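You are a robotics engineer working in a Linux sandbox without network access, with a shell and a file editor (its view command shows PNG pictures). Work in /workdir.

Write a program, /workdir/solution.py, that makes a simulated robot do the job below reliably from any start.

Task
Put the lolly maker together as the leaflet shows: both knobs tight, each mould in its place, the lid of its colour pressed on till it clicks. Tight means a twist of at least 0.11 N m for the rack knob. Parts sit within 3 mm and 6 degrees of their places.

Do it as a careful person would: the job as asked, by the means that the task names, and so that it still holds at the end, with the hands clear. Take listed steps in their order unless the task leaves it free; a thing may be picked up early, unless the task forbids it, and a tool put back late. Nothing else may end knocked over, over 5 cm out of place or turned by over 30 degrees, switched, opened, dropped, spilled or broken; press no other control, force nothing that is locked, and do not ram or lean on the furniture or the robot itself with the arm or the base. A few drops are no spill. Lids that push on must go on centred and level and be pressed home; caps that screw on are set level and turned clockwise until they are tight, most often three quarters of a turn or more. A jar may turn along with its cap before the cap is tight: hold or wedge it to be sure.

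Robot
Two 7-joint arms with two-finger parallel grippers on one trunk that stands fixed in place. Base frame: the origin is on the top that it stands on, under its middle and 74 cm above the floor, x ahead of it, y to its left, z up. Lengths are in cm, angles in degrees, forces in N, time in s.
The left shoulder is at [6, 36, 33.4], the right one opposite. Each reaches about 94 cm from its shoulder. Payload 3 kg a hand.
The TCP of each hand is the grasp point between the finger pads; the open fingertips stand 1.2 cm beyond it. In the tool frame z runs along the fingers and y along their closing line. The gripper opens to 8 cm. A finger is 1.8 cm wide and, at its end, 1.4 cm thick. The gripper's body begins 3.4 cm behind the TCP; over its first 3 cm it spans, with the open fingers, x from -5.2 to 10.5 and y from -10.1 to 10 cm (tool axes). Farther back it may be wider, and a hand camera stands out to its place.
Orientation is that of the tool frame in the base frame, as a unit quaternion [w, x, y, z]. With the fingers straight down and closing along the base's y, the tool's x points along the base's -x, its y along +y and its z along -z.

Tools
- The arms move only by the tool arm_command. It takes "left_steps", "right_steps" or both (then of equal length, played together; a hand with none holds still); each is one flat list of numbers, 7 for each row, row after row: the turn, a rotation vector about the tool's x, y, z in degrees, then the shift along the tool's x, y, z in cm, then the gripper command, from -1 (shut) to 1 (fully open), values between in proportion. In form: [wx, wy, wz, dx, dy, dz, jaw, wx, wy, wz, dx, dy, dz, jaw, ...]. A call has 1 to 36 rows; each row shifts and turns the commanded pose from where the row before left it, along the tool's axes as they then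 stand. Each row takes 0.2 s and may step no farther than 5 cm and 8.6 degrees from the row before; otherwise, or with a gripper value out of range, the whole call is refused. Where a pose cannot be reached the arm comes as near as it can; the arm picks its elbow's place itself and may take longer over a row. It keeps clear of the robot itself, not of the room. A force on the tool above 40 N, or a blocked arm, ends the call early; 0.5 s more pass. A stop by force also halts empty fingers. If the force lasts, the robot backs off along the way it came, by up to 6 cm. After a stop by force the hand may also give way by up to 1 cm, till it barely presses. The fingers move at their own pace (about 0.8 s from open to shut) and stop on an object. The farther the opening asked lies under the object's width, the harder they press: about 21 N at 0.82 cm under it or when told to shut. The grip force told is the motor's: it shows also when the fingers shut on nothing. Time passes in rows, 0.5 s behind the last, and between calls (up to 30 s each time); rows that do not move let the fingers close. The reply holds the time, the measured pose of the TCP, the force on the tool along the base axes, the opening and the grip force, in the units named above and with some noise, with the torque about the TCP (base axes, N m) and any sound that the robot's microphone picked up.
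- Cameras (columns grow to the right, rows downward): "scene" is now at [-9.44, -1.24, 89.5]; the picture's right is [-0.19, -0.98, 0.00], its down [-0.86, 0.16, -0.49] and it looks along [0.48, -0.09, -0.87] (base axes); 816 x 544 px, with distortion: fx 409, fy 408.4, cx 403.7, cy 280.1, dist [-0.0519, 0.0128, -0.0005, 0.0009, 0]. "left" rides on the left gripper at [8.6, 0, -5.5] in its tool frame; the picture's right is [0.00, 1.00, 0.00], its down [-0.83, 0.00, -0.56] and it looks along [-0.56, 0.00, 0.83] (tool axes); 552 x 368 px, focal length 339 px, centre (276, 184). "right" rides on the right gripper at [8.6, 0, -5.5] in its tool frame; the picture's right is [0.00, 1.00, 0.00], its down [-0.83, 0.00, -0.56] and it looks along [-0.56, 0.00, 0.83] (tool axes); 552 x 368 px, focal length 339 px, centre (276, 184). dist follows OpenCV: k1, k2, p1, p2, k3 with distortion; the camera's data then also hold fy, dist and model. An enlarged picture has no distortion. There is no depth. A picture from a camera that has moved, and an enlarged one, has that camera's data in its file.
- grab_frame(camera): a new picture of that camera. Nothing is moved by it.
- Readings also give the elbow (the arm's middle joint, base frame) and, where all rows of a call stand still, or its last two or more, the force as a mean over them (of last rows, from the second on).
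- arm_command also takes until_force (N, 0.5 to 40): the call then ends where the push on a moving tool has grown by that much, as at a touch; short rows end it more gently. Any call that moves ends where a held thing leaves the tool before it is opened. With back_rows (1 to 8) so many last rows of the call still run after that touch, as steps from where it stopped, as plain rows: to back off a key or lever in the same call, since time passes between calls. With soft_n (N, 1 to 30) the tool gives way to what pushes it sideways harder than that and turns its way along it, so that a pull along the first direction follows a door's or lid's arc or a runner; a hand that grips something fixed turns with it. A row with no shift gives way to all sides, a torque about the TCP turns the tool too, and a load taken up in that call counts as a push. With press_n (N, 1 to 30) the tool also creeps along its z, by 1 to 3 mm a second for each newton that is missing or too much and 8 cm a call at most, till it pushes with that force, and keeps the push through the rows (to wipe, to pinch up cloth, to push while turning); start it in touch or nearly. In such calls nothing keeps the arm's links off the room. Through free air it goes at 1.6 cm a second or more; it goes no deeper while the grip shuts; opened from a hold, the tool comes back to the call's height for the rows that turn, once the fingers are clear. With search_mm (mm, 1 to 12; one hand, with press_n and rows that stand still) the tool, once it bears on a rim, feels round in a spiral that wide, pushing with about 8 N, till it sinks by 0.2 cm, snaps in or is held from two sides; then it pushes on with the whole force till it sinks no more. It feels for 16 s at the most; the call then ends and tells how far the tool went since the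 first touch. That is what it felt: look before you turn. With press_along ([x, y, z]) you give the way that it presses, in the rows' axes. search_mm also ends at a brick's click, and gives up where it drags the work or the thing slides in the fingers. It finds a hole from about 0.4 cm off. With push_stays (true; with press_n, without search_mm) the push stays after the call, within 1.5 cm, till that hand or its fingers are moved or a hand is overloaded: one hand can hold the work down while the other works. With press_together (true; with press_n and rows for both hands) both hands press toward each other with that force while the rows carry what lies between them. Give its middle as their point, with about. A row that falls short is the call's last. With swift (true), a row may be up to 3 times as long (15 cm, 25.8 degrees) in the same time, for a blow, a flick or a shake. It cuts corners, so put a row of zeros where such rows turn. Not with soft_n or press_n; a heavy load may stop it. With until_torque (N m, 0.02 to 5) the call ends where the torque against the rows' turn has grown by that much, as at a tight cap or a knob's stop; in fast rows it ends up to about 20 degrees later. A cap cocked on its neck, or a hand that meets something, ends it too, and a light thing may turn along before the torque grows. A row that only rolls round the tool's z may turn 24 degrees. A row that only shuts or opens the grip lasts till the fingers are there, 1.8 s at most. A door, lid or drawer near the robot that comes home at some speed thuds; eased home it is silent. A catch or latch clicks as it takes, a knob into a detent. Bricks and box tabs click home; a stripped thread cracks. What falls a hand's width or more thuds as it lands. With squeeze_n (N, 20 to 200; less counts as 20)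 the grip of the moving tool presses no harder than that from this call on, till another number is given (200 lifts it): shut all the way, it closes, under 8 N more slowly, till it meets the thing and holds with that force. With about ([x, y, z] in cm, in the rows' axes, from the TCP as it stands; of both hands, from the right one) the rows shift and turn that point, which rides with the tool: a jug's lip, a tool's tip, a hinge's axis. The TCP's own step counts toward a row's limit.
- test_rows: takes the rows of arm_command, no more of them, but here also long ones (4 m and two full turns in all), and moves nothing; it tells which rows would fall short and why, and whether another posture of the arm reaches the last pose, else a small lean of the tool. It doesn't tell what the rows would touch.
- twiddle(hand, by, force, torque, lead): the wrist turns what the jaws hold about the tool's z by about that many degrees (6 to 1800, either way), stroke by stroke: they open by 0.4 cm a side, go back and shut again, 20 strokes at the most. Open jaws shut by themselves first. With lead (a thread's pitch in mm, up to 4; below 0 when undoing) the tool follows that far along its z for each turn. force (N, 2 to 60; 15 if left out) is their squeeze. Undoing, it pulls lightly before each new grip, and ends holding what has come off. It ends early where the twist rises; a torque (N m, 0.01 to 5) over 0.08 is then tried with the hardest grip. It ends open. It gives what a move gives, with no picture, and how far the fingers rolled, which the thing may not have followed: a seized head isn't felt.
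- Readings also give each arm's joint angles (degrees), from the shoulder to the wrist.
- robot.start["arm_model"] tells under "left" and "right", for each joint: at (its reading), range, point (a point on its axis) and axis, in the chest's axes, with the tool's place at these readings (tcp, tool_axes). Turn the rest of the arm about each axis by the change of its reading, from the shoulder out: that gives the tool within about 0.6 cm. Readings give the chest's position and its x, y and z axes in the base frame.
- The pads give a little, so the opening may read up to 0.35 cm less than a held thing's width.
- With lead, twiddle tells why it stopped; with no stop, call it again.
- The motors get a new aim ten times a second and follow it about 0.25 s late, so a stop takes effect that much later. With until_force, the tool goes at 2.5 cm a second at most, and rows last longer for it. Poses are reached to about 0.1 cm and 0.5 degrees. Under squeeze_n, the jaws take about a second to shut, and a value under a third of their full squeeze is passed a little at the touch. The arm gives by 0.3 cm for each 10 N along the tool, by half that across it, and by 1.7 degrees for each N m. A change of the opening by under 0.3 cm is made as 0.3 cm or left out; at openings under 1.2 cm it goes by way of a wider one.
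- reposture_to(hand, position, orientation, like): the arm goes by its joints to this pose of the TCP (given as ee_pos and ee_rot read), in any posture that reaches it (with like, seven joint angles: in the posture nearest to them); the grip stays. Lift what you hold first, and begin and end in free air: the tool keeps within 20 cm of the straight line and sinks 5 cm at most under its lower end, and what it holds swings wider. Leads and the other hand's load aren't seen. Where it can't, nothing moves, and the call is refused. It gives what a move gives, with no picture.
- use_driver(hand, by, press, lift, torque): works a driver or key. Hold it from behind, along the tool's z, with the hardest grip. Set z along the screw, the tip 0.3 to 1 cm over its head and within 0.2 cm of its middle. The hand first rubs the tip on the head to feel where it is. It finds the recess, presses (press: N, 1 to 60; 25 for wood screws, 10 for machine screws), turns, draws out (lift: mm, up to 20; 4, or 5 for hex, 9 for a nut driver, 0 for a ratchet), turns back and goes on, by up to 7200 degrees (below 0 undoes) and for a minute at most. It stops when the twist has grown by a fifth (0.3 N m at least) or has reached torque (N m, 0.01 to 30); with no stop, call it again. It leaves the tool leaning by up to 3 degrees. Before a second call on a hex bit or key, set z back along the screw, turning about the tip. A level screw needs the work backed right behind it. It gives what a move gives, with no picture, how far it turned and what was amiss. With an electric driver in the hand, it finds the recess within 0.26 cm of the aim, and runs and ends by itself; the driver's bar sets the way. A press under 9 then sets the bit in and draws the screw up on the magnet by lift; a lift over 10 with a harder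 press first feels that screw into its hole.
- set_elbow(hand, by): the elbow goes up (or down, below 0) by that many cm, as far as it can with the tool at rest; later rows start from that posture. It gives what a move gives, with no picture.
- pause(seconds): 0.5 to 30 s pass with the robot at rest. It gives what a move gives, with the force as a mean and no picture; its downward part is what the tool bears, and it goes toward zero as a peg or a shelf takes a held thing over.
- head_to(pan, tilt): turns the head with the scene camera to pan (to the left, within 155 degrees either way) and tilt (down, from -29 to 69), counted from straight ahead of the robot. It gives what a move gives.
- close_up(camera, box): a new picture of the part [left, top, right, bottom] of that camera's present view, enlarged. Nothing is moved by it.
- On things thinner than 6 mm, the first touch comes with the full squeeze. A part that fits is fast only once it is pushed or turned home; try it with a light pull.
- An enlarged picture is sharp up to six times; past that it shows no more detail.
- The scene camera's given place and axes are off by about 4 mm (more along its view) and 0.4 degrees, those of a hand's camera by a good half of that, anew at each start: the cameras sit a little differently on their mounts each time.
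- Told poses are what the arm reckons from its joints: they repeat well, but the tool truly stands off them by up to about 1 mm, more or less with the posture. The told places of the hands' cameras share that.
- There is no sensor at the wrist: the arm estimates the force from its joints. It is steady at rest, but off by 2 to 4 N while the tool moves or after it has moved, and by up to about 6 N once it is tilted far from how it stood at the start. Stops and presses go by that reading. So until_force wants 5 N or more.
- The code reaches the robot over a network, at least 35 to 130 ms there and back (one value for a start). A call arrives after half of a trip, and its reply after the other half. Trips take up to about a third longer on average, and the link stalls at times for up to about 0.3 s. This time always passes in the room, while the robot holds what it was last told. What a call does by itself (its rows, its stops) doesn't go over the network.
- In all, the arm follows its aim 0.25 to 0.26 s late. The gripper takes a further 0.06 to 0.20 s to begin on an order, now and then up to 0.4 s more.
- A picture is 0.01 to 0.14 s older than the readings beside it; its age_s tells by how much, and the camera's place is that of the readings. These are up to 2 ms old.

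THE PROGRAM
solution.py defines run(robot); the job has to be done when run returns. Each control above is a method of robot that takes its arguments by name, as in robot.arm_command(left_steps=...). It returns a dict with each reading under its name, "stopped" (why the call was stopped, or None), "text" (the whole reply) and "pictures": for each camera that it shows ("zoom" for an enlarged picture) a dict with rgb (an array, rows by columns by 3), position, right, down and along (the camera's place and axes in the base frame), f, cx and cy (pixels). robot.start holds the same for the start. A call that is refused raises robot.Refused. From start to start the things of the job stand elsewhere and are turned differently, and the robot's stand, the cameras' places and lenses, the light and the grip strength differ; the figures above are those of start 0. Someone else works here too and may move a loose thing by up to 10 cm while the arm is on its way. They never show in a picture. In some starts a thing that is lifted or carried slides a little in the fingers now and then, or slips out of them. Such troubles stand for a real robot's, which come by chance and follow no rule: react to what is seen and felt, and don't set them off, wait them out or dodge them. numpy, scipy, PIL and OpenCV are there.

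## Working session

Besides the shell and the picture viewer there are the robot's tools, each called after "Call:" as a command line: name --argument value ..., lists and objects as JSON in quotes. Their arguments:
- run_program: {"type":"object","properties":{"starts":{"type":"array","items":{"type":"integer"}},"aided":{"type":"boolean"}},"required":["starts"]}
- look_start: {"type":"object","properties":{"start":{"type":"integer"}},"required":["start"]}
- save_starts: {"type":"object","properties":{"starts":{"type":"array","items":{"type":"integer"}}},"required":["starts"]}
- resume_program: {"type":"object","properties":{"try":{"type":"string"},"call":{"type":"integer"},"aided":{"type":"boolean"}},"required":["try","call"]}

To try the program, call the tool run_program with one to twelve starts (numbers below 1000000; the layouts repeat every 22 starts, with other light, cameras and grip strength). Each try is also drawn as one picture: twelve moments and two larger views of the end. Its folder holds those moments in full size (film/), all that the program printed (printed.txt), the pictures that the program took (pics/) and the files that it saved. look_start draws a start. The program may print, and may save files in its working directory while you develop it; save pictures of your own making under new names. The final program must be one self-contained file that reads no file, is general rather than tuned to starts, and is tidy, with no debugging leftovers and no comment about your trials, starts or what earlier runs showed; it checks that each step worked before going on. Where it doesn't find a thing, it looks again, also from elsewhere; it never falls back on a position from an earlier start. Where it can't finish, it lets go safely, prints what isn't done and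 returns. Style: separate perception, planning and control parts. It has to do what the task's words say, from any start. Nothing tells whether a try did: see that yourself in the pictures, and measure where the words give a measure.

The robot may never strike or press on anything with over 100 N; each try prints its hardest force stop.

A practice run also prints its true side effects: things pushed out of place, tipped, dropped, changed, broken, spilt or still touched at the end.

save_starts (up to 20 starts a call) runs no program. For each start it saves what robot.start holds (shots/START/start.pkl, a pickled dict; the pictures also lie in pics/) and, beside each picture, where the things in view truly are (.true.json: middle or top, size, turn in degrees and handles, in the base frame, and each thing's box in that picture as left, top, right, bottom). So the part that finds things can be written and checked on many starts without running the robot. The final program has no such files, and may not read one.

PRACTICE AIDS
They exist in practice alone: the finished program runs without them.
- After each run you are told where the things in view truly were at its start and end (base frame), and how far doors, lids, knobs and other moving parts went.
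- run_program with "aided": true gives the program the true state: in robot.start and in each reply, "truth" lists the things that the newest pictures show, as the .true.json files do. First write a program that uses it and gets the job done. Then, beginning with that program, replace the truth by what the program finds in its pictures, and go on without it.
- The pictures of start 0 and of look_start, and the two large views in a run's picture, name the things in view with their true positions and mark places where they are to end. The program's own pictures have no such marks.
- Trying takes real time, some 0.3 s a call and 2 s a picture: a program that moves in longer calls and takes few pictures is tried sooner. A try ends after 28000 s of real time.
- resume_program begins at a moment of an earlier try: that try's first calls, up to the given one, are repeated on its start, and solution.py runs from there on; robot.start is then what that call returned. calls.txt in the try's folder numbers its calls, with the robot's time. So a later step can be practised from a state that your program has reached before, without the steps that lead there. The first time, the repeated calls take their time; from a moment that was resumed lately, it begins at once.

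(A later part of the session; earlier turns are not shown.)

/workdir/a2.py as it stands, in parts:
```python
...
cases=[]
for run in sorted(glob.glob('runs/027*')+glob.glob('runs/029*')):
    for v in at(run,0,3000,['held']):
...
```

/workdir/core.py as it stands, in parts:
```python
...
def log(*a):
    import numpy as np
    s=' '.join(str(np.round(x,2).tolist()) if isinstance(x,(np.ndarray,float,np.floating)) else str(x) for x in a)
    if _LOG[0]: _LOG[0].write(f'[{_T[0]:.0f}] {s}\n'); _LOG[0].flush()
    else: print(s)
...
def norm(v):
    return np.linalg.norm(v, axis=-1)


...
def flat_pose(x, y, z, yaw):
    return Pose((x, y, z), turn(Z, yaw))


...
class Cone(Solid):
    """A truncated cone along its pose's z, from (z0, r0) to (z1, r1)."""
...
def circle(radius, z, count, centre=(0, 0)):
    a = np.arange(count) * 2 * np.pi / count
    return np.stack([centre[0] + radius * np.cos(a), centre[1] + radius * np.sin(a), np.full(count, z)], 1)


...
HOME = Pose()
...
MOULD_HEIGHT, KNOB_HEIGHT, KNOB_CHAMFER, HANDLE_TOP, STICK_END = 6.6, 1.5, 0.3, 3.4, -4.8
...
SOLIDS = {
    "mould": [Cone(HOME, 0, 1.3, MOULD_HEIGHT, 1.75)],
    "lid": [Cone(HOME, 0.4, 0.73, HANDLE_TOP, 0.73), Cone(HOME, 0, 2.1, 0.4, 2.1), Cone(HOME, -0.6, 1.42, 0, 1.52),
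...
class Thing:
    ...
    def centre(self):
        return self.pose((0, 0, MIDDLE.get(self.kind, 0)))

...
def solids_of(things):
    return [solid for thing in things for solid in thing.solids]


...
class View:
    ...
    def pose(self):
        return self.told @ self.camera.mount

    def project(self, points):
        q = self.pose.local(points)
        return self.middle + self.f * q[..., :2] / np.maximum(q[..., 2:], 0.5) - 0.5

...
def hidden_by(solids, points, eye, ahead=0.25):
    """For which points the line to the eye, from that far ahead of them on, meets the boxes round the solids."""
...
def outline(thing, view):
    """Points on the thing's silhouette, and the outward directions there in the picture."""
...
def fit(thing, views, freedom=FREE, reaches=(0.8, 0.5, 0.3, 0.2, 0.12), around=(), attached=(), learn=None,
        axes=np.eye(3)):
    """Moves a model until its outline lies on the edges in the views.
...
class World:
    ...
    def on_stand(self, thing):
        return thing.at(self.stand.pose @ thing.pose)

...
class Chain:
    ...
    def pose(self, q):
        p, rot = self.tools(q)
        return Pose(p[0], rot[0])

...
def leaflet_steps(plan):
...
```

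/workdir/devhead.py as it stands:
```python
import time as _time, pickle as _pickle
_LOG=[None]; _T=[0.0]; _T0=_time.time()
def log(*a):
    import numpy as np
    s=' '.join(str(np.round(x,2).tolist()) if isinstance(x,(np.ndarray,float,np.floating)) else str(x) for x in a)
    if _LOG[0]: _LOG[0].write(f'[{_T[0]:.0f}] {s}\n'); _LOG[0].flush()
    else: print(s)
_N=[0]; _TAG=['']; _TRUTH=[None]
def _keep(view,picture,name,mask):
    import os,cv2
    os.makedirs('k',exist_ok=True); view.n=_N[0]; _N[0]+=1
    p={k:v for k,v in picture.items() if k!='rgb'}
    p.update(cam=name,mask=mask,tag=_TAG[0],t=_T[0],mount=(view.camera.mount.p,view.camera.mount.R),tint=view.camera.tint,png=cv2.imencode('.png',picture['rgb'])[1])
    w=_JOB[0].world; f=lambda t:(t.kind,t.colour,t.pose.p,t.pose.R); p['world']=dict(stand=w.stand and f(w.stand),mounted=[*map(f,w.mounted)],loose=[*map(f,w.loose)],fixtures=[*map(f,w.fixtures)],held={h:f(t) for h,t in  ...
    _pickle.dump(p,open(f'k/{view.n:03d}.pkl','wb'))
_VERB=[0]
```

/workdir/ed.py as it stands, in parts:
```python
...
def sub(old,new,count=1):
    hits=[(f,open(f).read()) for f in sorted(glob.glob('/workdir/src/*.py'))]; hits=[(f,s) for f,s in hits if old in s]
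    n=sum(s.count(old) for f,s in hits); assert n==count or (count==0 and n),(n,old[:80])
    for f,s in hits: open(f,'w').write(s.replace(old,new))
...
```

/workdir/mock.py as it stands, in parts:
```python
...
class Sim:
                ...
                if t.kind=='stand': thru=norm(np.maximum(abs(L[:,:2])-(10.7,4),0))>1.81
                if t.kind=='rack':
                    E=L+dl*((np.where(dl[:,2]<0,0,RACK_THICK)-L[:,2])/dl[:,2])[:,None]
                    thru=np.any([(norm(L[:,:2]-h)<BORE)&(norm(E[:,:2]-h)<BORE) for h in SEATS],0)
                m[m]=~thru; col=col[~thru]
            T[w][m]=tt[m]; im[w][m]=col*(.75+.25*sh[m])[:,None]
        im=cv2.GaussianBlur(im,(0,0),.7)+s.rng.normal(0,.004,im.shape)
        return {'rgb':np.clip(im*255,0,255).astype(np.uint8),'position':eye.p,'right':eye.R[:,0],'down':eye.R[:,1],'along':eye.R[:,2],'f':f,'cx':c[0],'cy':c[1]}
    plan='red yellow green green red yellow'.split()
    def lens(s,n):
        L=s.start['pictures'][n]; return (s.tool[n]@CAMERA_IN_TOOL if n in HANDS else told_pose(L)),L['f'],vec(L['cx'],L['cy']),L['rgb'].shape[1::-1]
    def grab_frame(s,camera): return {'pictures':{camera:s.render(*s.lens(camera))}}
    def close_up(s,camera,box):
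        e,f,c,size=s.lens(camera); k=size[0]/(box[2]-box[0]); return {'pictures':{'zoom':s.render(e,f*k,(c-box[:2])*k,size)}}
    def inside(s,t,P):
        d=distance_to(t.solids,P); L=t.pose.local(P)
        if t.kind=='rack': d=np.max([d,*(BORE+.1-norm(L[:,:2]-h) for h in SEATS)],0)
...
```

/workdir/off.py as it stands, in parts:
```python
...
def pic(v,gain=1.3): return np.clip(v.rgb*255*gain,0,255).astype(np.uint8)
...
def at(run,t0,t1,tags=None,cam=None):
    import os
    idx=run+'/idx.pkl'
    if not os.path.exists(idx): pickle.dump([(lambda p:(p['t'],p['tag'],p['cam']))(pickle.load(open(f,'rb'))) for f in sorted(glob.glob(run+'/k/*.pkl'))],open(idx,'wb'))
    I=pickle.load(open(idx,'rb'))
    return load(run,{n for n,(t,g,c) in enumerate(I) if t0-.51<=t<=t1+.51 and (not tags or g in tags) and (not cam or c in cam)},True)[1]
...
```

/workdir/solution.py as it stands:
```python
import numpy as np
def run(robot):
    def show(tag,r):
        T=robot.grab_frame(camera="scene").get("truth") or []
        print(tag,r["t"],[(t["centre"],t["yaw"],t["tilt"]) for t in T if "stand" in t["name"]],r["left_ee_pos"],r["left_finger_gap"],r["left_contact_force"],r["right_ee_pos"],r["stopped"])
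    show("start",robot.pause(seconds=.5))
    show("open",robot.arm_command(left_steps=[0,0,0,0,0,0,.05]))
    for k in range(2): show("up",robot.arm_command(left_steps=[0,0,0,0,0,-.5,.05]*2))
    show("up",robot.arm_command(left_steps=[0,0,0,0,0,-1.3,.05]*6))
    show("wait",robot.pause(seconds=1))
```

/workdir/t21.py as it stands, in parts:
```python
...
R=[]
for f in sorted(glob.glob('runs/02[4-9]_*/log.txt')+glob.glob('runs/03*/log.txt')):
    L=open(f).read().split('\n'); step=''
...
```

View /tmp/a.png

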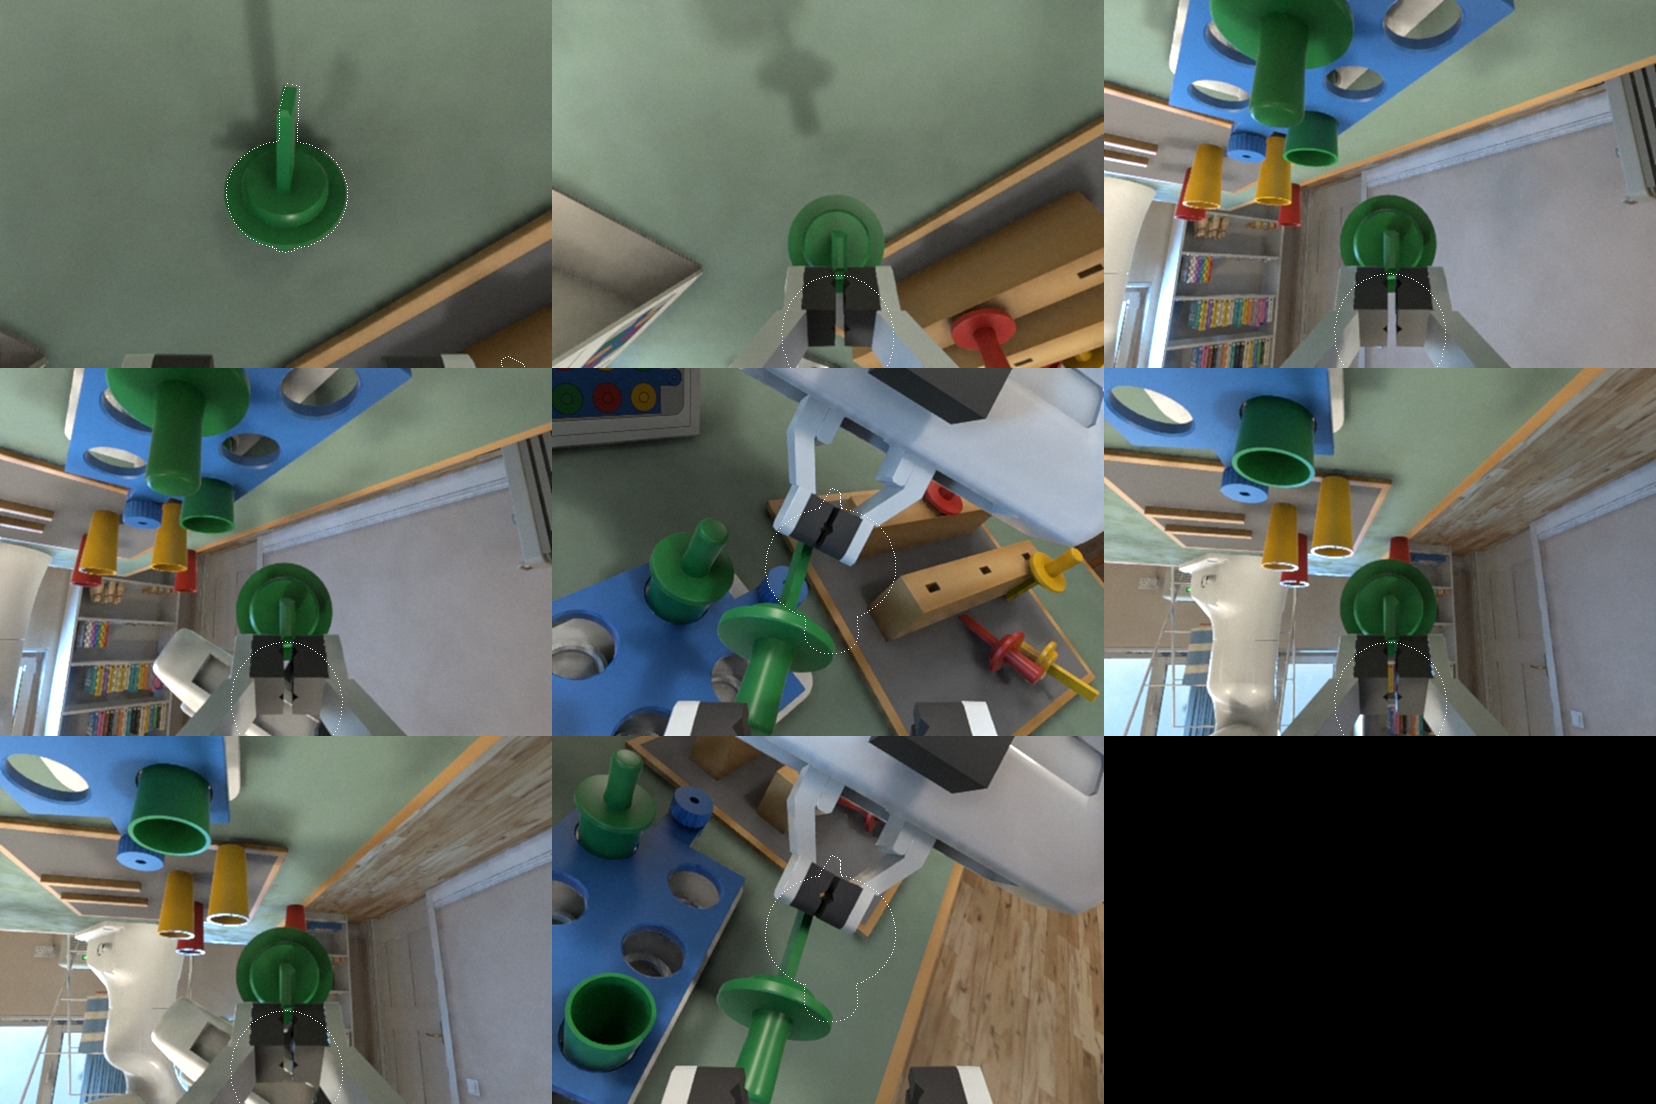

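```bash
cd /workdir && cat src/12_search.py
```

```text
# ======================================================================
# Perception: finding the things
# ======================================================================

PART_COLOURS = (*COLOURS, "blue")


class Table:
    """The table's outline: the rectangle round the green that the scene camera sees."""

    def __init__(self, view):
        green = cv2.morphologyEx((view.maps["table"] > 0.6) * view.open, cv2.MORPH_OPEN, np.ones((5, 5), np.uint8))
        _, labels, stats, _ = cv2.connectedComponentsWithStats(green)
        areas = stats[:, cv2.CC_STAT_AREA] * (np.arange(len(stats)) > 0)
        rows, columns = np.nonzero(areas[labels] > 0.1 * areas.max())
        if not len(rows):
            raise Trouble("the table does not show")
        points = view.on_level(np.column_stack([columns, rows]), 0)[:, :2]
        self.corners = cv2.convexHull(cv2.boxPoints(cv2.minAreaRect(points.astype(np.float32))))[:, 0].astype(float)
        edges = np.roll(self.corners, -1, 0) - self.corners
        self.normals = unit(np.stack([edges[:, 1], -edges[:, 0]], 1))

    def room(self, points):
        """How far inside the outline each point lies."""
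        return ((self.corners * self.normals).sum(1) - np.asarray(points)[..., :2] @ self.normals.T).min(-1)

    def beyond(self, way):
        """Boxes to keep out of past the edge that faces this way: low furniture may adjoin, with tall things on it."""
        k = (self.normals @ way[:2]).argmax()
        edge = flat_pose(*self.corners[k], 0, heading_of(self.normals[k]))
        return [box_between((past, -150, 0), (past + 40, 150, height)).moved(edge) for past, height in ((2, 19), (9, 40))]

    def grid(self, spacing, margin):
        ticks = [np.arange(low, high, spacing) for low, high in zip(self.corners.min(0), self.corners.max(0))]
        points = np.stack(np.meshgrid(*ticks, [0.0]), -1).reshape(-1, 3)
        return points[self.room(points) > margin]


def coloured_places(view, table, known):
    """The places on the table where the view shows a part's colour that no known thing accounts for."""
    coloured = (sum(view.maps[colour] for colour in PART_COLOURS) > 0.6) * unaccounted(view, known)
    rows, columns = np.nonzero(cv2.erode(coloured, np.ones((3, 3), np.uint8)))
    points = view.on_level(np.column_stack([columns, rows]), 3.0)
    points = np.unique(np.rint(points[(table.room(points) > -1) & (points[:, 0] > 0)] / 3), axis=0) * 3
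    return points * (1, 1, 0)


def unseen_places(views, table, standing):
    """The free places on the table of which none of the views gives a near look."""
    places = table.grid(5, 1) + Z
    places = places[(distance_to(solids_of(standing), places + Z) > 0.5) & (places[:, 0] > 0)]
    for view in views:
        if len(places):
            near = np.array([view.scale(place) > 7 for place in places]) & view.shows(view.project(places))
            places = places[~near | hidden_by(solids_of(standing), places, view.pose.p)]
    return places * (1, 1, 0)


def spots_covering(points, radius):
    """A few spots such that every point is within the radius of one."""
    spots = []
    while len(points):
        near = norm(points[:, None] - points) < radius
        best = near[near.sum(1).argmax()]
        spots.append(points[best].mean(0))
        points = points[~best]
    return spots


def unaccounted(view, known):
    return view.open * (1 - cv2.dilate(view.silhouette(solids_of(known)), np.ones((5, 5), np.uint8)))


def evidence(view, material, known=()):
    """Per pixel, the evidence for and against a material; what may merely hide it counts as neither."""
    covers = {*PART_COLOURS, "wood" if material in PART_COLOURS else material} - {material}
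    found = view.maps[material]
    if material in COLOURS:    # glints leave gaps in the colour
        found = cv2.morphologyEx(found, cv2.MORPH_CLOSE, np.ones((7, 7), np.uint8))
    against = np.clip(1 - found - 0.85 * sum(view.maps[name] for name in covers), 0, 1)
    return np.dstack([found, against]) * unaccounted(view, known)[..., None]


class Area:
    """A grid of cells over part of the table, on which the views' evidence is added up."""

    def __init__(self, corners, cell):
        self.low, self.cell = np.min(corners, 0)[:2], cell
        self.size = tuple(int(n) + 1 for n in np.ptp(corners, axis=0)[:2] / cell)

    def votes(self, views, images, z):
        total = 0
        for view, image in zip(views, images):
            lens = np.array([[view.f, 0, view.middle[0] - 0.5], [0, view.f, view.middle[1] - 0.5], [0, 0, 1]])
            plane = np.transpose([self.cell * X, self.cell * Y, vec(*self.low, z) - view.pose.p])
            total = total + cv2.warpPerspective(image, lens @ view.pose.R.T @ plane, self.size,
                                                flags=cv2.INTER_LINEAR | cv2.WARP_INVERSE_MAP)
        return total[..., 0], total[..., 1]

    def place(self, row, column):
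        return self.low + self.cell * np.stack([column, row], -1)


def level_template(boxes, z, holes=(), band=99.0):
    """Points at one height inside the boxes (no deeper than band), and points just outside them."""
    points = np.stack(np.meshgrid(*[np.arange(-16.1, 16.1, 0.5)] * 2, [z]), -1).reshape(-1, 3)
    gap = distance_to([Box(Pose(box.pose.p * (1, 1, 0)), (*box.half[:2], 99)) for box in boxes], points)
    gap = np.max([gap, -band - gap, *(BORE - norm(points[:, :2] - hole) for hole in holes)], 0)
    return points[gap < -0.1], points[(gap > 0.3) & (gap < 1.3)]


def leaflet_template():
    def grid(xs, ys):
        return np.array([(x, y, 0.0) for x in xs for y in ys])
    across, beside, heights = range(-20, 21, 2), (-23.5, -22.5, 22.5, 23.5), (3, 12, 21, 28.5)
    return (np.vstack([LEAFLET_FACE(grid(across, heights)), grid(across, (1, 9, 17.5))]),
            np.vstack([LEAFLET_FACE(grid(across, [31.5])), LEAFLET_FACE(grid(beside, heights)),
                       grid(across, (-1.5, 20.5)), grid(beside, (1, 9, 17.5))]))


# For each large thing: its material, its template, and the angle after which it looks the same.
RIM = level_template(SOLIDS["tray"], TRAY_TOP, band=TRAY_RIM)
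TEMPLATES = {"stand": ("white", level_template(SOLIDS["stand"][:1], PLATE_TOP), 180),
             "rack": ("blue", level_template(SOLIDS["rack"][:2], RACK_THICK, SEATS), 180),
             "tray": ("wood", RIM, 180),
             "holders": ("wood", [np.vstack(p) for p in zip(RIM, level_template(SOLIDS["holders"], HOLDER_TOP))], 360),
             "leaflet": ("grey", leaflet_template(), 360)}
ATTACHED = {"holders": [Thing("tray", "wood", HOME)]}


def views_of(point, views, most=6):
    """The views that show a point best."""
    showing = [view for view in views if view.shows(view.project(point[None]))[0]]
    return sorted(showing, key=lambda view: -view.scale(point))[:most]


def find_large(kind, views, table, known=(), heights=(0.0,)):
    """The best fit of a large thing, from the places where its template matches best; or None."""
    material, (inside, outside), period = TEMPLATES[kind]
    area = Area(table.corners, 1.0 if kind == "leaflet" else 0.5)
    images = [evidence(view, material, known) for view in views]
    points = np.vstack([inside, outside])
    weights = np.repeat([0.5 / len(inside), -0.5 / len(outside)], [len(inside), len(outside)])
    half = int(norm(points[:, :2]).max() / area.cell) + 1
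    places = area.place(*np.indices(area.size[::-1]))
    on_table, peaks = table.room(places) > 0, []
    for height in heights:
        levels = {z: area.votes(views, images, z + height) for z in np.unique(points[:, 2])}
        for yaw in np.arange(0, period, 3):
            cells = np.rint(points @ turn(Z, yaw).T / area.cell).astype(int) + half
            score = 0
            for z, (yes, no) in levels.items():
                kernel, here = np.zeros((2 * half + 1,) * 2, np.float32), points[:, 2] == z
                np.add.at(kernel, (cells[here, 1], cells[here, 0]), weights[here])
                score = score + cv2.filter2D((yes - no) / (yes + no + 0.5), -1, kernel, borderType=cv2.BORDER_CONSTANT)
            peak = np.unravel_index((score * on_table).argmax(), score.shape)
            peaks.append((score[peak], flat_pose(*places[peak], height, yaw)))
    fits, least = [], max(0.2, 0.7 * max(score for score, _ in peaks))
    while peaks and len(fits) < 4:
        score, pose = max(peaks, key=lambda peak: peak[0])
        if score < least:
            break
        peaks = [(s, p) for s, p in peaks if norm(p.p - pose.p) > 5 or abs((p.yaw - pose.yaw + 45) % period - 45) > 15]
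        found = fit(Thing(kind, material, pose), views_of(pose.p, views), LEVEL if kind == "rack" else RESTING,
                    (1.2, 0.8, 0.5, 0.3, 0.2), known, ATTACHED.get(kind, ()))
        fits.append((score + found.support, found))
        log("  large", kind, pose.p, pose.yaw, score, "->", found.thing.pose.p, found.thing.pose.yaw, found.support, found.seen)  #DEV
    return max(fits, key=lambda entry: entry[0])[1] if fits else None


def rings(*radii_and_heights):
    return np.vstack([circle(radius, z, 6 if radius else 1) for radius, z in radii_and_heights])


# For each small part: points inside it, points just outside it, and the tilts at which to look for it.
PROBES = {"mould": (rings((0.9, 0.5), (1.1, 3.3), (1.3, 6.1)),
                    rings((2.3, 1.0), (2.6, 5.6), (0, -1.0), (0, 7.6)), (0, 25, 55, 78, 90, 180)),
          "lid": (rings((1.6, 0.2), *((0, z) for z in (3, 2.2, 1.4, 0.2, -1, -1.8, -2.6, -3.4, -4.2))),
                  rings((2.0, 2.6), (1.8, -3.0), (3.0, 0.2), (0, 4.6), (0, -6.0)), (0, 15, 45, 70, 85, 100, 115, 130, 155)),
          "knob": (rings((0.9, 0.45), (0.9, 1.15)), rings((2.1, 0.75), (0, -0.9), (0, 2.4)), (0, 30, 60, 90))}


def guesses(kind, volume, area, anchors, count):
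    """The poses of a part that agree best with the voted volume, all different."""
    inside, outside, tilts = PROBES[kind]
    points = np.vstack([inside, outside]) - (0, 0, MIDDLE[kind] * (kind != "lid"))
    weights = np.repeat([1 / len(inside), -0.35 / len(outside)], [len(inside), len(outside)])
    axes = np.array([direction(heading, tilt) for tilt in tilts for heading in range(0, 360, 20 if tilt % 180 else 360)])
    offsets = np.rint([points @ swing(Z, axis).T / area.cell for axis in axes]).astype(int)[..., ::-1]
    pad = np.abs(offsets).max()
    padded = np.pad(volume, pad, constant_values=-1)
    strides = np.array(padded.strides) // padded.itemsize
    starts = (anchors + pad) @ strides
    scores = np.array([padded.ravel()[starts[:, None] + offset @ strides] @ weights for offset in offsets])
    places = np.column_stack([area.place(anchors[:, 1], anchors[:, 2]), (anchors[:, 0] + 0.5) * area.cell])
    found = []
    for _ in range(count):
        a, k = np.unravel_index(scores.argmax(), scores.shape)
        if scores[a, k] < 0.2:
            break
        found.append(axis_pose(places[k] - axes[a] * MIDDLE[kind] * (kind != "lid"), axes[a]))
        scores[np.ix_(angle_between(axes, axes[a]) < 40, norm(places - places[k]) < 2.2)] = -9
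    return found


def is_possible(part, others):
    """Whether a part could be there: above the table, and inside nothing but a hole made for it."""
    inside = PROBES[part.kind][0]
    lowest = {"lid": 0.0, "mould": 5.0}.get(part.kind, -9) if part.pose.tilt < 25 else -9
    return (part.pose(inside)[:, 2].min() > -0.2
            and distance_to(solids_of(others), part.pose(inside[inside[:, 2] > lowest])).min() > -0.3)


def refine(part, views, around, freedom=FREE):
    """Fits a part; it is taken to stand on end, on the table or a tray, if that fits about as well."""
    found = fit(part, views, freedom, around=around)
    part, is_knob = found.thing, part.kind == "knob"
    lean = min(part.pose.tilt, 180 - part.pose.tilt) if is_knob else part.pose.tilt
    if lean < (25 if is_knob else 10):
        middle = MIDDLE.get(part.kind, 0)
        band = part.pose((0, 0, middle + KNOB_CHAMFER / 2 * is_knob))
        stances = [(floor + middle + up * KNOB_CHAMFER / 2 * is_knob - band[2], floor + middle, up)
                   for floor in (0.0, TRAY_TOP) for up in (1, -1)[:1 + is_knob]]
        miss, height, up = min(stances, key=lambda stance: abs(stance[0]) - 0.06 * stance[2])
        rests = abs(miss) < 0.5
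        height, up = (height, up) if rests else (part.centre[2], 1)
        rot = turn(Z, part.pose.yaw) @ turn(X, 90 - 90 * up)
        standing = part.at(Pose((*part.centre[:2], height - up * middle), rot))
        standing = fit(standing, views, RESTING if rests else LEVEL, (0.5, 0.3, 0.2, 0.12), around)
        if standing.support > found.support - 0.06:
            found = standing
    return Fit(replace(found.thing, views=tuple(views)), found.support, found.seen)


def explained(part, views, images):
    """How much fresh colour (square cm, summed over the views) the part accounts for, and what share of it that is."""
    gain = size = 0.0
    for view, image in zip(views, images):
        if view.shows(view.project(part.centre[None]))[0]:
            yes, no = image[view.silhouette(part.solids) > 0].sum(0) / max(view.scale(part.centre), 9) ** 2
            gain, size = gain + yes - 1.5 * no, size + yes + no + min(view.scale(part.centre) / 9, 1) ** 2
    return gain, gain / max(size, 1e-6)


def is_gone(thing, views):
    """Whether the views show clearly that a thing is not where it was."""
    images = []
    for view in views:
        image, doubt = evidence(view, thing.colour), 2 * int(view.camera.slack * view.scale(thing.centre)) + 3
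        kernel = np.ones((doubt, doubt), np.uint8)
        images.append(np.dstack([cv2.dilate(image[..., 0], kernel), cv2.erode(image[..., 1], kernel)]))
    return explained(thing, views, images)[1] < -0.25


def propose(colour, views, images, area, table):
    """Guesses at the parts of one colour, a few for each lump in the voted volume."""
    yes, no = np.swapaxes([area.votes(views, images, z) for z in np.arange(0.25, 11, 0.5)], 0, 1)
    volume = np.maximum((yes - 2.5 * no) / (yes + no + 0.7), -1)
    solid = (volume > 0.2) & (yes > 1.2) & (table.room(area.place(*np.indices(yes.shape[1:]))) > -3)
    labels, count = ndimage.label(solid, np.ones((3, 3, 3)))
    weights = ndimage.sum(yes, labels, range(1, count + 1))
    lumps = [np.argwhere(labels == k + 1) for k in np.argsort(-weights)[:8] if weights[k] > 15]
    return [Thing(kind, colour, pose) for lump in lumps for kind in (("knob",) if colour == "blue" else ("mould", "lid"))
            for pose in guesses(kind, volume, area, lump[::len(lump) // 1500 + 1], 4)]


def find_parts(views, table, known, remembered=()):
    """The moulds, lids and knobs on the table, apart from the known things.

    Remembered parts that the views show well compete with fresh guesses; the others stay unless they are gone.
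    """
    area = Area(table.corners, 0.5)
    remembered = [part for part in remembered if not is_gone(part, views)]
    found = [part for part in remembered if sum(view.scale(part.centre) > 9 for view in views_of(part.centre, views)) < 2]
    for colour in PART_COLOURS:
        own = [part for part in remembered if part.colour == colour and part not in found]
        tried, fits = [], []

        def fresh_evidence():
            same = [thing for thing in (*known, *found) if thing.colour == colour or thing.kind == "leaflet"]
            return [evidence(view, colour, same) for view in views]

        images = fresh_evidence()
        for _ in range(3):
            before = len(found)
            for guess in own + propose(colour, views, images, area, table):
                if not any(guess.kind == old.kind and norm(guess.centre - old.centre) < 0.6
                           and angle_between(guess.pose.axis, old.pose.axis) < 10 for old in tried):
                    tried.append(guess)
                    fits.append(refine(guess, views_of(guess.centre, views, 5), [*known, *found]))
            while True:
                rated = [(*explained(f.thing, views, images), f) for f in fits
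                         if f.support > 0.3 and is_possible(f.thing, [*known, *found])]
                rated = [(gain * (0.5 + f.support), f) for gain, share, f in rated if gain > 5 and share > (0.15 if f.good else 0.35)]
                fits = [f for _, f in rated]
                if not rated:
                    break
                found.append(max(rated, key=lambda entry: entry[0])[1].thing)
                if _VERB[0]: _g, _f = max(rated, key=lambda entry: entry[0]); log("  part", _f.thing, _f.thing.centre, "tilt", _f.thing.pose.tilt, "gain", _g, "share", explained(_f.thing, views, images)[1], "sup", _f.support, len(tried))  #DEV
                images = fresh_evidence()
            if len(found) == before:
                break
        for part in own:
            if is_possible(part, found):
                found.append(part)
    return found


def shows_mouth(mould, lid, view):
    """Whether the bright rim and dark inside of a mould show at its place, under a lid that is held over it."""
    rim = view.project(mould.pose(circle(1.55, MOULD_HEIGHT, 60)))
    inward = unit(rim.mean(0) - rim)
    free = sample(unaccounted(view, [lid]), rim[None])[0] > 0
    found = find_edges(view, "bright", rim[free], inward[free], 0.25 * view.scale(mould.centre))[1]
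    log("  mouth?", free.sum(), found.mean())  #DEV
    return bool(found.mean() > 0.65)


PLAN_PANEL = (5.5, 21.0, 0.0, 9.0)


def read_plan(view, leaflet):
    """The colour for each seat, from the leaflet's drawing of the finished maker from above; or None."""
    left, right, bottom, top = PLAN_PANEL
    step = 0.05
    panel = np.stack(np.meshgrid(np.arange(left, right, step), np.arange(bottom, top, step), [0.0]), -1)[:, :, 0]
    uv = view.project((leaflet.pose @ LEAFLET_FACE)(panel))
    discs = []
    for colour in COLOURS:
        patch = ndimage.binary_fill_holes((sample(view.maps[colour], uv) > 0.5) & view.shows(uv))
        patch = cv2.morphologyEx(patch.astype(np.uint8), cv2.MORPH_OPEN, np.ones((9, 9), np.uint8))
        _, _, stats, middles = cv2.connectedComponentsWithStats(patch)
        discs += [(*(middle * step), colour) for stat, middle in zip(stats[1:], middles[1:])
                  if 1.4 < stat[cv2.CC_STAT_AREA] * step ** 2 < 5.0 and stat[2:4].max() * step < 2.7]
    discs.sort(key=lambda disc: -disc[1])
    rows = [sorted(discs[:3]), sorted(discs[3:])]
    if len(discs) != len(SEATS) or any(np.ptp([disc[1] for disc in row]) > 1.0 for row in rows):
        return None
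    return [disc[2] for row in rows for disc in row]


def stripe_side(stand, views):
    """+1 or -1 for the side of the stand, along its y, that bears the blue stripe; 0 if neither shows it."""
    blue = {}
    for side in (-1, 1):
        band = stand.pose(np.array([(x, 5.85 * side, z) for x in np.arange(-4, 4.1, 0.5) for z in (0.3, 0.4, 0.5)]))
        facing = [view for view in views if unit(stand.pose.local(view.pose.p) - (0, 5.8 * side, 0))[1] * side > 0.2]
        blue[side] = max([(sample(view.maps["blue"], view.project(band)[None]) * view.shows(view.project(band))).mean()
                          for view in facing], default=0.0)
    side = max(blue, key=blue.get)
    log("  stripe", blue)  #DEV
    return side if blue[side] > 0.15 + 2 * blue[-side] else 0
```

```bash
cd /workdir && cat ed.py build.py && python - <<'E'
from ed import *
sub('"mould": [Cone(HOME, 0, 1.3, MOULD_HEIGHT, 1.75)]','"mould": [Cone(HOME, 0, 1.29, MOULD_HEIGHT, 1.8)]')
E
./build.py && cat > t20.py <<'E'
"""regression of check_seated fits"""
from off import *
import re,sys
for run in sorted(glob.glob('runs/027*')+glob.glob('runs/029*')+glob.glob('runs/030*')):
    L=[l for l in open(run+'/log.txt').read().split('\n') if ' seated ' in l or '] STEP' in l]
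    out=[]
    for i,l in enumerate(L):
        if ' seated ' not in l: continue
        kind=re.search('(rack|knob|mould|lid)',l).group(1)
        if kind not in sys.argv[1:]: continue
        st=[x for x in L[:i] if 'STEP' in x][-1]; step=[s for s in leaflet_steps('red yellow green green red yellow'.split()) if s.name in st][0]
        t=float(l[1:l.index(']')]); v=at(run,t,t,['seated'])[-1]; w=v.world
        thing=Thing(step.kind,step.colour,step.seat); others=[o for o in w.mounted if not(o.kind==kind and norm(o.pose.p-step.seat.p)<1)]
        f=fit(w.stand,[v],(0.6, 0.6, 0.02, 0.01, 0.01, 3),around=w.loose,attached=w.mounted)
        if f.seen>.1: w.stand=w.stand.at(flat_pose(*f.thing.pose.p[:2],0,f.thing.pose.yaw))
        e=w.on_stand(thing); around=w.loose+[w.stand]+[w.on_stand(o) for o in others]
        f=fit(e,[v],(0.06, 0.06, 1, 1, 1, 1),around=around)
        out.append(f"{t:.0f}:{f.thing.centre[2]-e.centre[2]:+.2f}/{f.support:.2f}/{f.seen:.1f}")
    print(run[5:],*out)
E
python t20.py mould
```

```text
import glob
def sub(old,new,count=1):
    hits=[(f,open(f).read()) for f in sorted(glob.glob('/workdir/src/*.py'))]; hits=[(f,s) for f,s in hits if old in s]
    n=sum(s.count(old) for f,s in hits); assert n==count or (count==0 and n),(n,old[:80])
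    for f,s in hits: open(f,'w').write(s.replace(old,new))
def span(start,end,new):
    hits=[(f,open(f).read()) for f in sorted(glob.glob('/workdir/src/*.py'))]; hits=[(f,s) for f,s in hits if start in s]
    assert len(hits)==1 and hits[0][1].count(start)==1,(len(hits),start); f,s=hits[0]; a=s.index(start); b=s.index(end,a+1) if end else len(s)
    open(f,'w').write(s[:a]+new+s[b:])
#!/usr/bin/env python3
# build.py [dev-suffix-file | final]
import sys,glob,re
src=''.join(open(f).read() for f in sorted(glob.glob('/workdir/src/*.py')))
if len(sys.argv)>1 and sys.argv[1]=='final':
    src=''.join(l for l in src.splitlines(True) if '#DEV' not in l)
    open('/workdir/solution.py','w').write(src)
else:
    src=open('/workdir/devhead.py').read()+src
    src+=open('/workdir/devtail.py').read(); open('/workdir/core.py','w').write(src)
    if len(sys.argv)>1: open('/workdir/solution.py','w').write(src+open(sys.argv[1]).read())
027_start100 752:-0.05/0.86/0.5 794:+0.02/0.80/0.6 836:-0.15/0.91/0.5 880:-0.13/0.69/0.4 919:+0.14/0.73/0.5 959:+0.15/0.86/0.6
027_start88 840:-0.43/0.76/0.5 885:+0.04/0.82/0.5 925:-0.06/0.86/0.5 972:-0.46/0.83/0.5 1063:+0.04/0.80/0.5 1105:+0.10/0.79/0.6
027_start94 779:-0.48/0.82/0.5 821:+0.01/0.88/0.6 857:+0.00/0.90/0.5 903:-0.01/1.00/0.1 948:-0.23/0.61/0.5 986:-0.14/0.85/0.5
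027_start96 830:-0.04/0.90/0.5 873:+0.01/0.82/0.5 909:+0.10/0.88/0.6 950:+0.09/0.95/0.5 996:+0.05/0.85/0.5 1089:+0.04/0.93/0.6
027_start97 880:-0.00/0.84/0.5 929:+0.17/0.80/0.6 968:-0.08/0.90/0.5 1012:+0.02/0.88/0.5 1061:-0.00/1.00/0.2 1100:+0.09/0.59/0.5
027_start98 820:-0.05/0.86/0.5 859:+0.02/0.84/0.6 899:+0.05/0.86/0.5 945:+0.01/0.95/0.4 980:+0.09/0.95/0.6 1018:-0.00/0.81/0.5
027_start99
029_start101 801:-0.40/0.52/0.5 839:-0.09/0.86/0.5 880:-0.05/0.84/0.5 947:-0.43/0.44/0.5 986:-0.17/0.78/0.5 1026:-0.05/0.84/0.5
029_start102 866:+0.03/0.80/0.5 909:+0.12/0.85/0.5 1037:+0.00/0.80/0.5 1106:-0.43/0.64/0.5 1170:-0.20/0.80/0.5 1205:+0.82/0.62/0.6 1256:+0.07/0.85/0.5
029_start103 809:+0.01/0.93/0.5 850:+0.06/0.86/0.6 894:-0.21/0.77/0.5 936:-0.40/0.78/0.5 976:+0.15/0.86/0.6 1012:+0.09/0.82/0.5
029_start104 846:-0.43/0.51/0.5 892:+0.06/0.84/0.5 928:-0.09/0.86/0.5 974:+0.14/0.85/0.6 1017:+0.00/0.00/0.0 1058:-0.09/0.83/0.6
029_start105 903:-0.02/0.92/0.5 968:+0.01/0.92/0.5 1007:+0.09/0.96/0.6 1044:-0.45/0.76/0.5 1083:+0.07/0.93/0.6 1191:+0.14/0.83/0.6
029_start106 832:+0.02/0.85/0.5 871:+0.10/0.78/0.6 916:+0.01/0.90/0.5 959:+0.12/1.00/0.2 1002:+0.01/0.85/0.5 1039:-0.01/0.73/0.6
029_start121 916:+0.09/0.91/0.6 963:+0.10/0.84/0.6 1003:+0.07/0.86/0.5
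030_start101 843:-0.56/0.36/0.5 953:+0.46/0.16/0.6 1322:+0.78/0.70/0.6 1372:-0.16/0.87/0.5
030_start103 793:+0.00/0.59/0.6 832:-0.27/0.66/0.5
030_start105
030_start121 874:+0.01/0.91/0.5
```

```bash
cd /workdir && cat > a1.py <<'E'
from off import *
import re
ims=[]
for run,t in (('030_start101',843),('029_start104',846),('029_start101',947),('029_start102',1205),('030_start101',1322),('027_start97',1100)):
    run='runs/'+run
    L=[l for l in open(run+'/log.txt').read().split('\n') if '] STEP' in l and float(l[1:l.index(']')])<t-1]
    step=[s for s in leaflet_steps('red yellow green green red yellow'.split()) if s.name in L[-1]][0]; kind=step.kind
    v=at(run,t,t,['seated'])[-1]; w=v.world
    thing=Thing(step.kind,step.colour,step.seat); others=[o for o in w.mounted if not(o.kind==kind and norm(o.pose.p-step.seat.p)<1)]
    f=fit(w.stand,[v],(0.6, 0.6, 0.02, 0.01, 0.01, 3),around=w.loose,attached=w.mounted)
    if f.seen>.1: w.stand=w.stand.at(flat_pose(*f.thing.pose.p[:2],0,f.thing.pose.yaw))
    e=w.on_stand(thing); around=w.loose+[w.stand]+[w.on_stand(o) for o in others]
    f=fit(e,[v],(0.06, 0.06, 1, 1, 1, 1),around=around)
    c=v.project(e.centre).astype(int); s=70
    im=cv2.resize(np.pad(pic(v),((s,s),(s,s),(0,0)))[c[1]:c[1]+2*s,c[0]:c[0]+2*s],None,fx=4,fy=4,interpolation=cv2.INTER_CUBIC)
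    for th,col in ((e,(255,255,255)),(f.thing,(255,0,255))):
        P=outline(th,v)[0]; P=P[~hidden_by(solids_of(around),P,v.pose.p)]
        for u in (v.project(P)-c+s+.5)*4: cv2.circle(im,tuple(u.astype(int)),1,col,-1)
    ims.append(im)
cv2.imwrite('/tmp/a.png',np.vstack([np.hstack(ims[:3]),np.hstack(ims[3:6])])[...,::-1])
E
python a1.py
```

```text
(no output)
```

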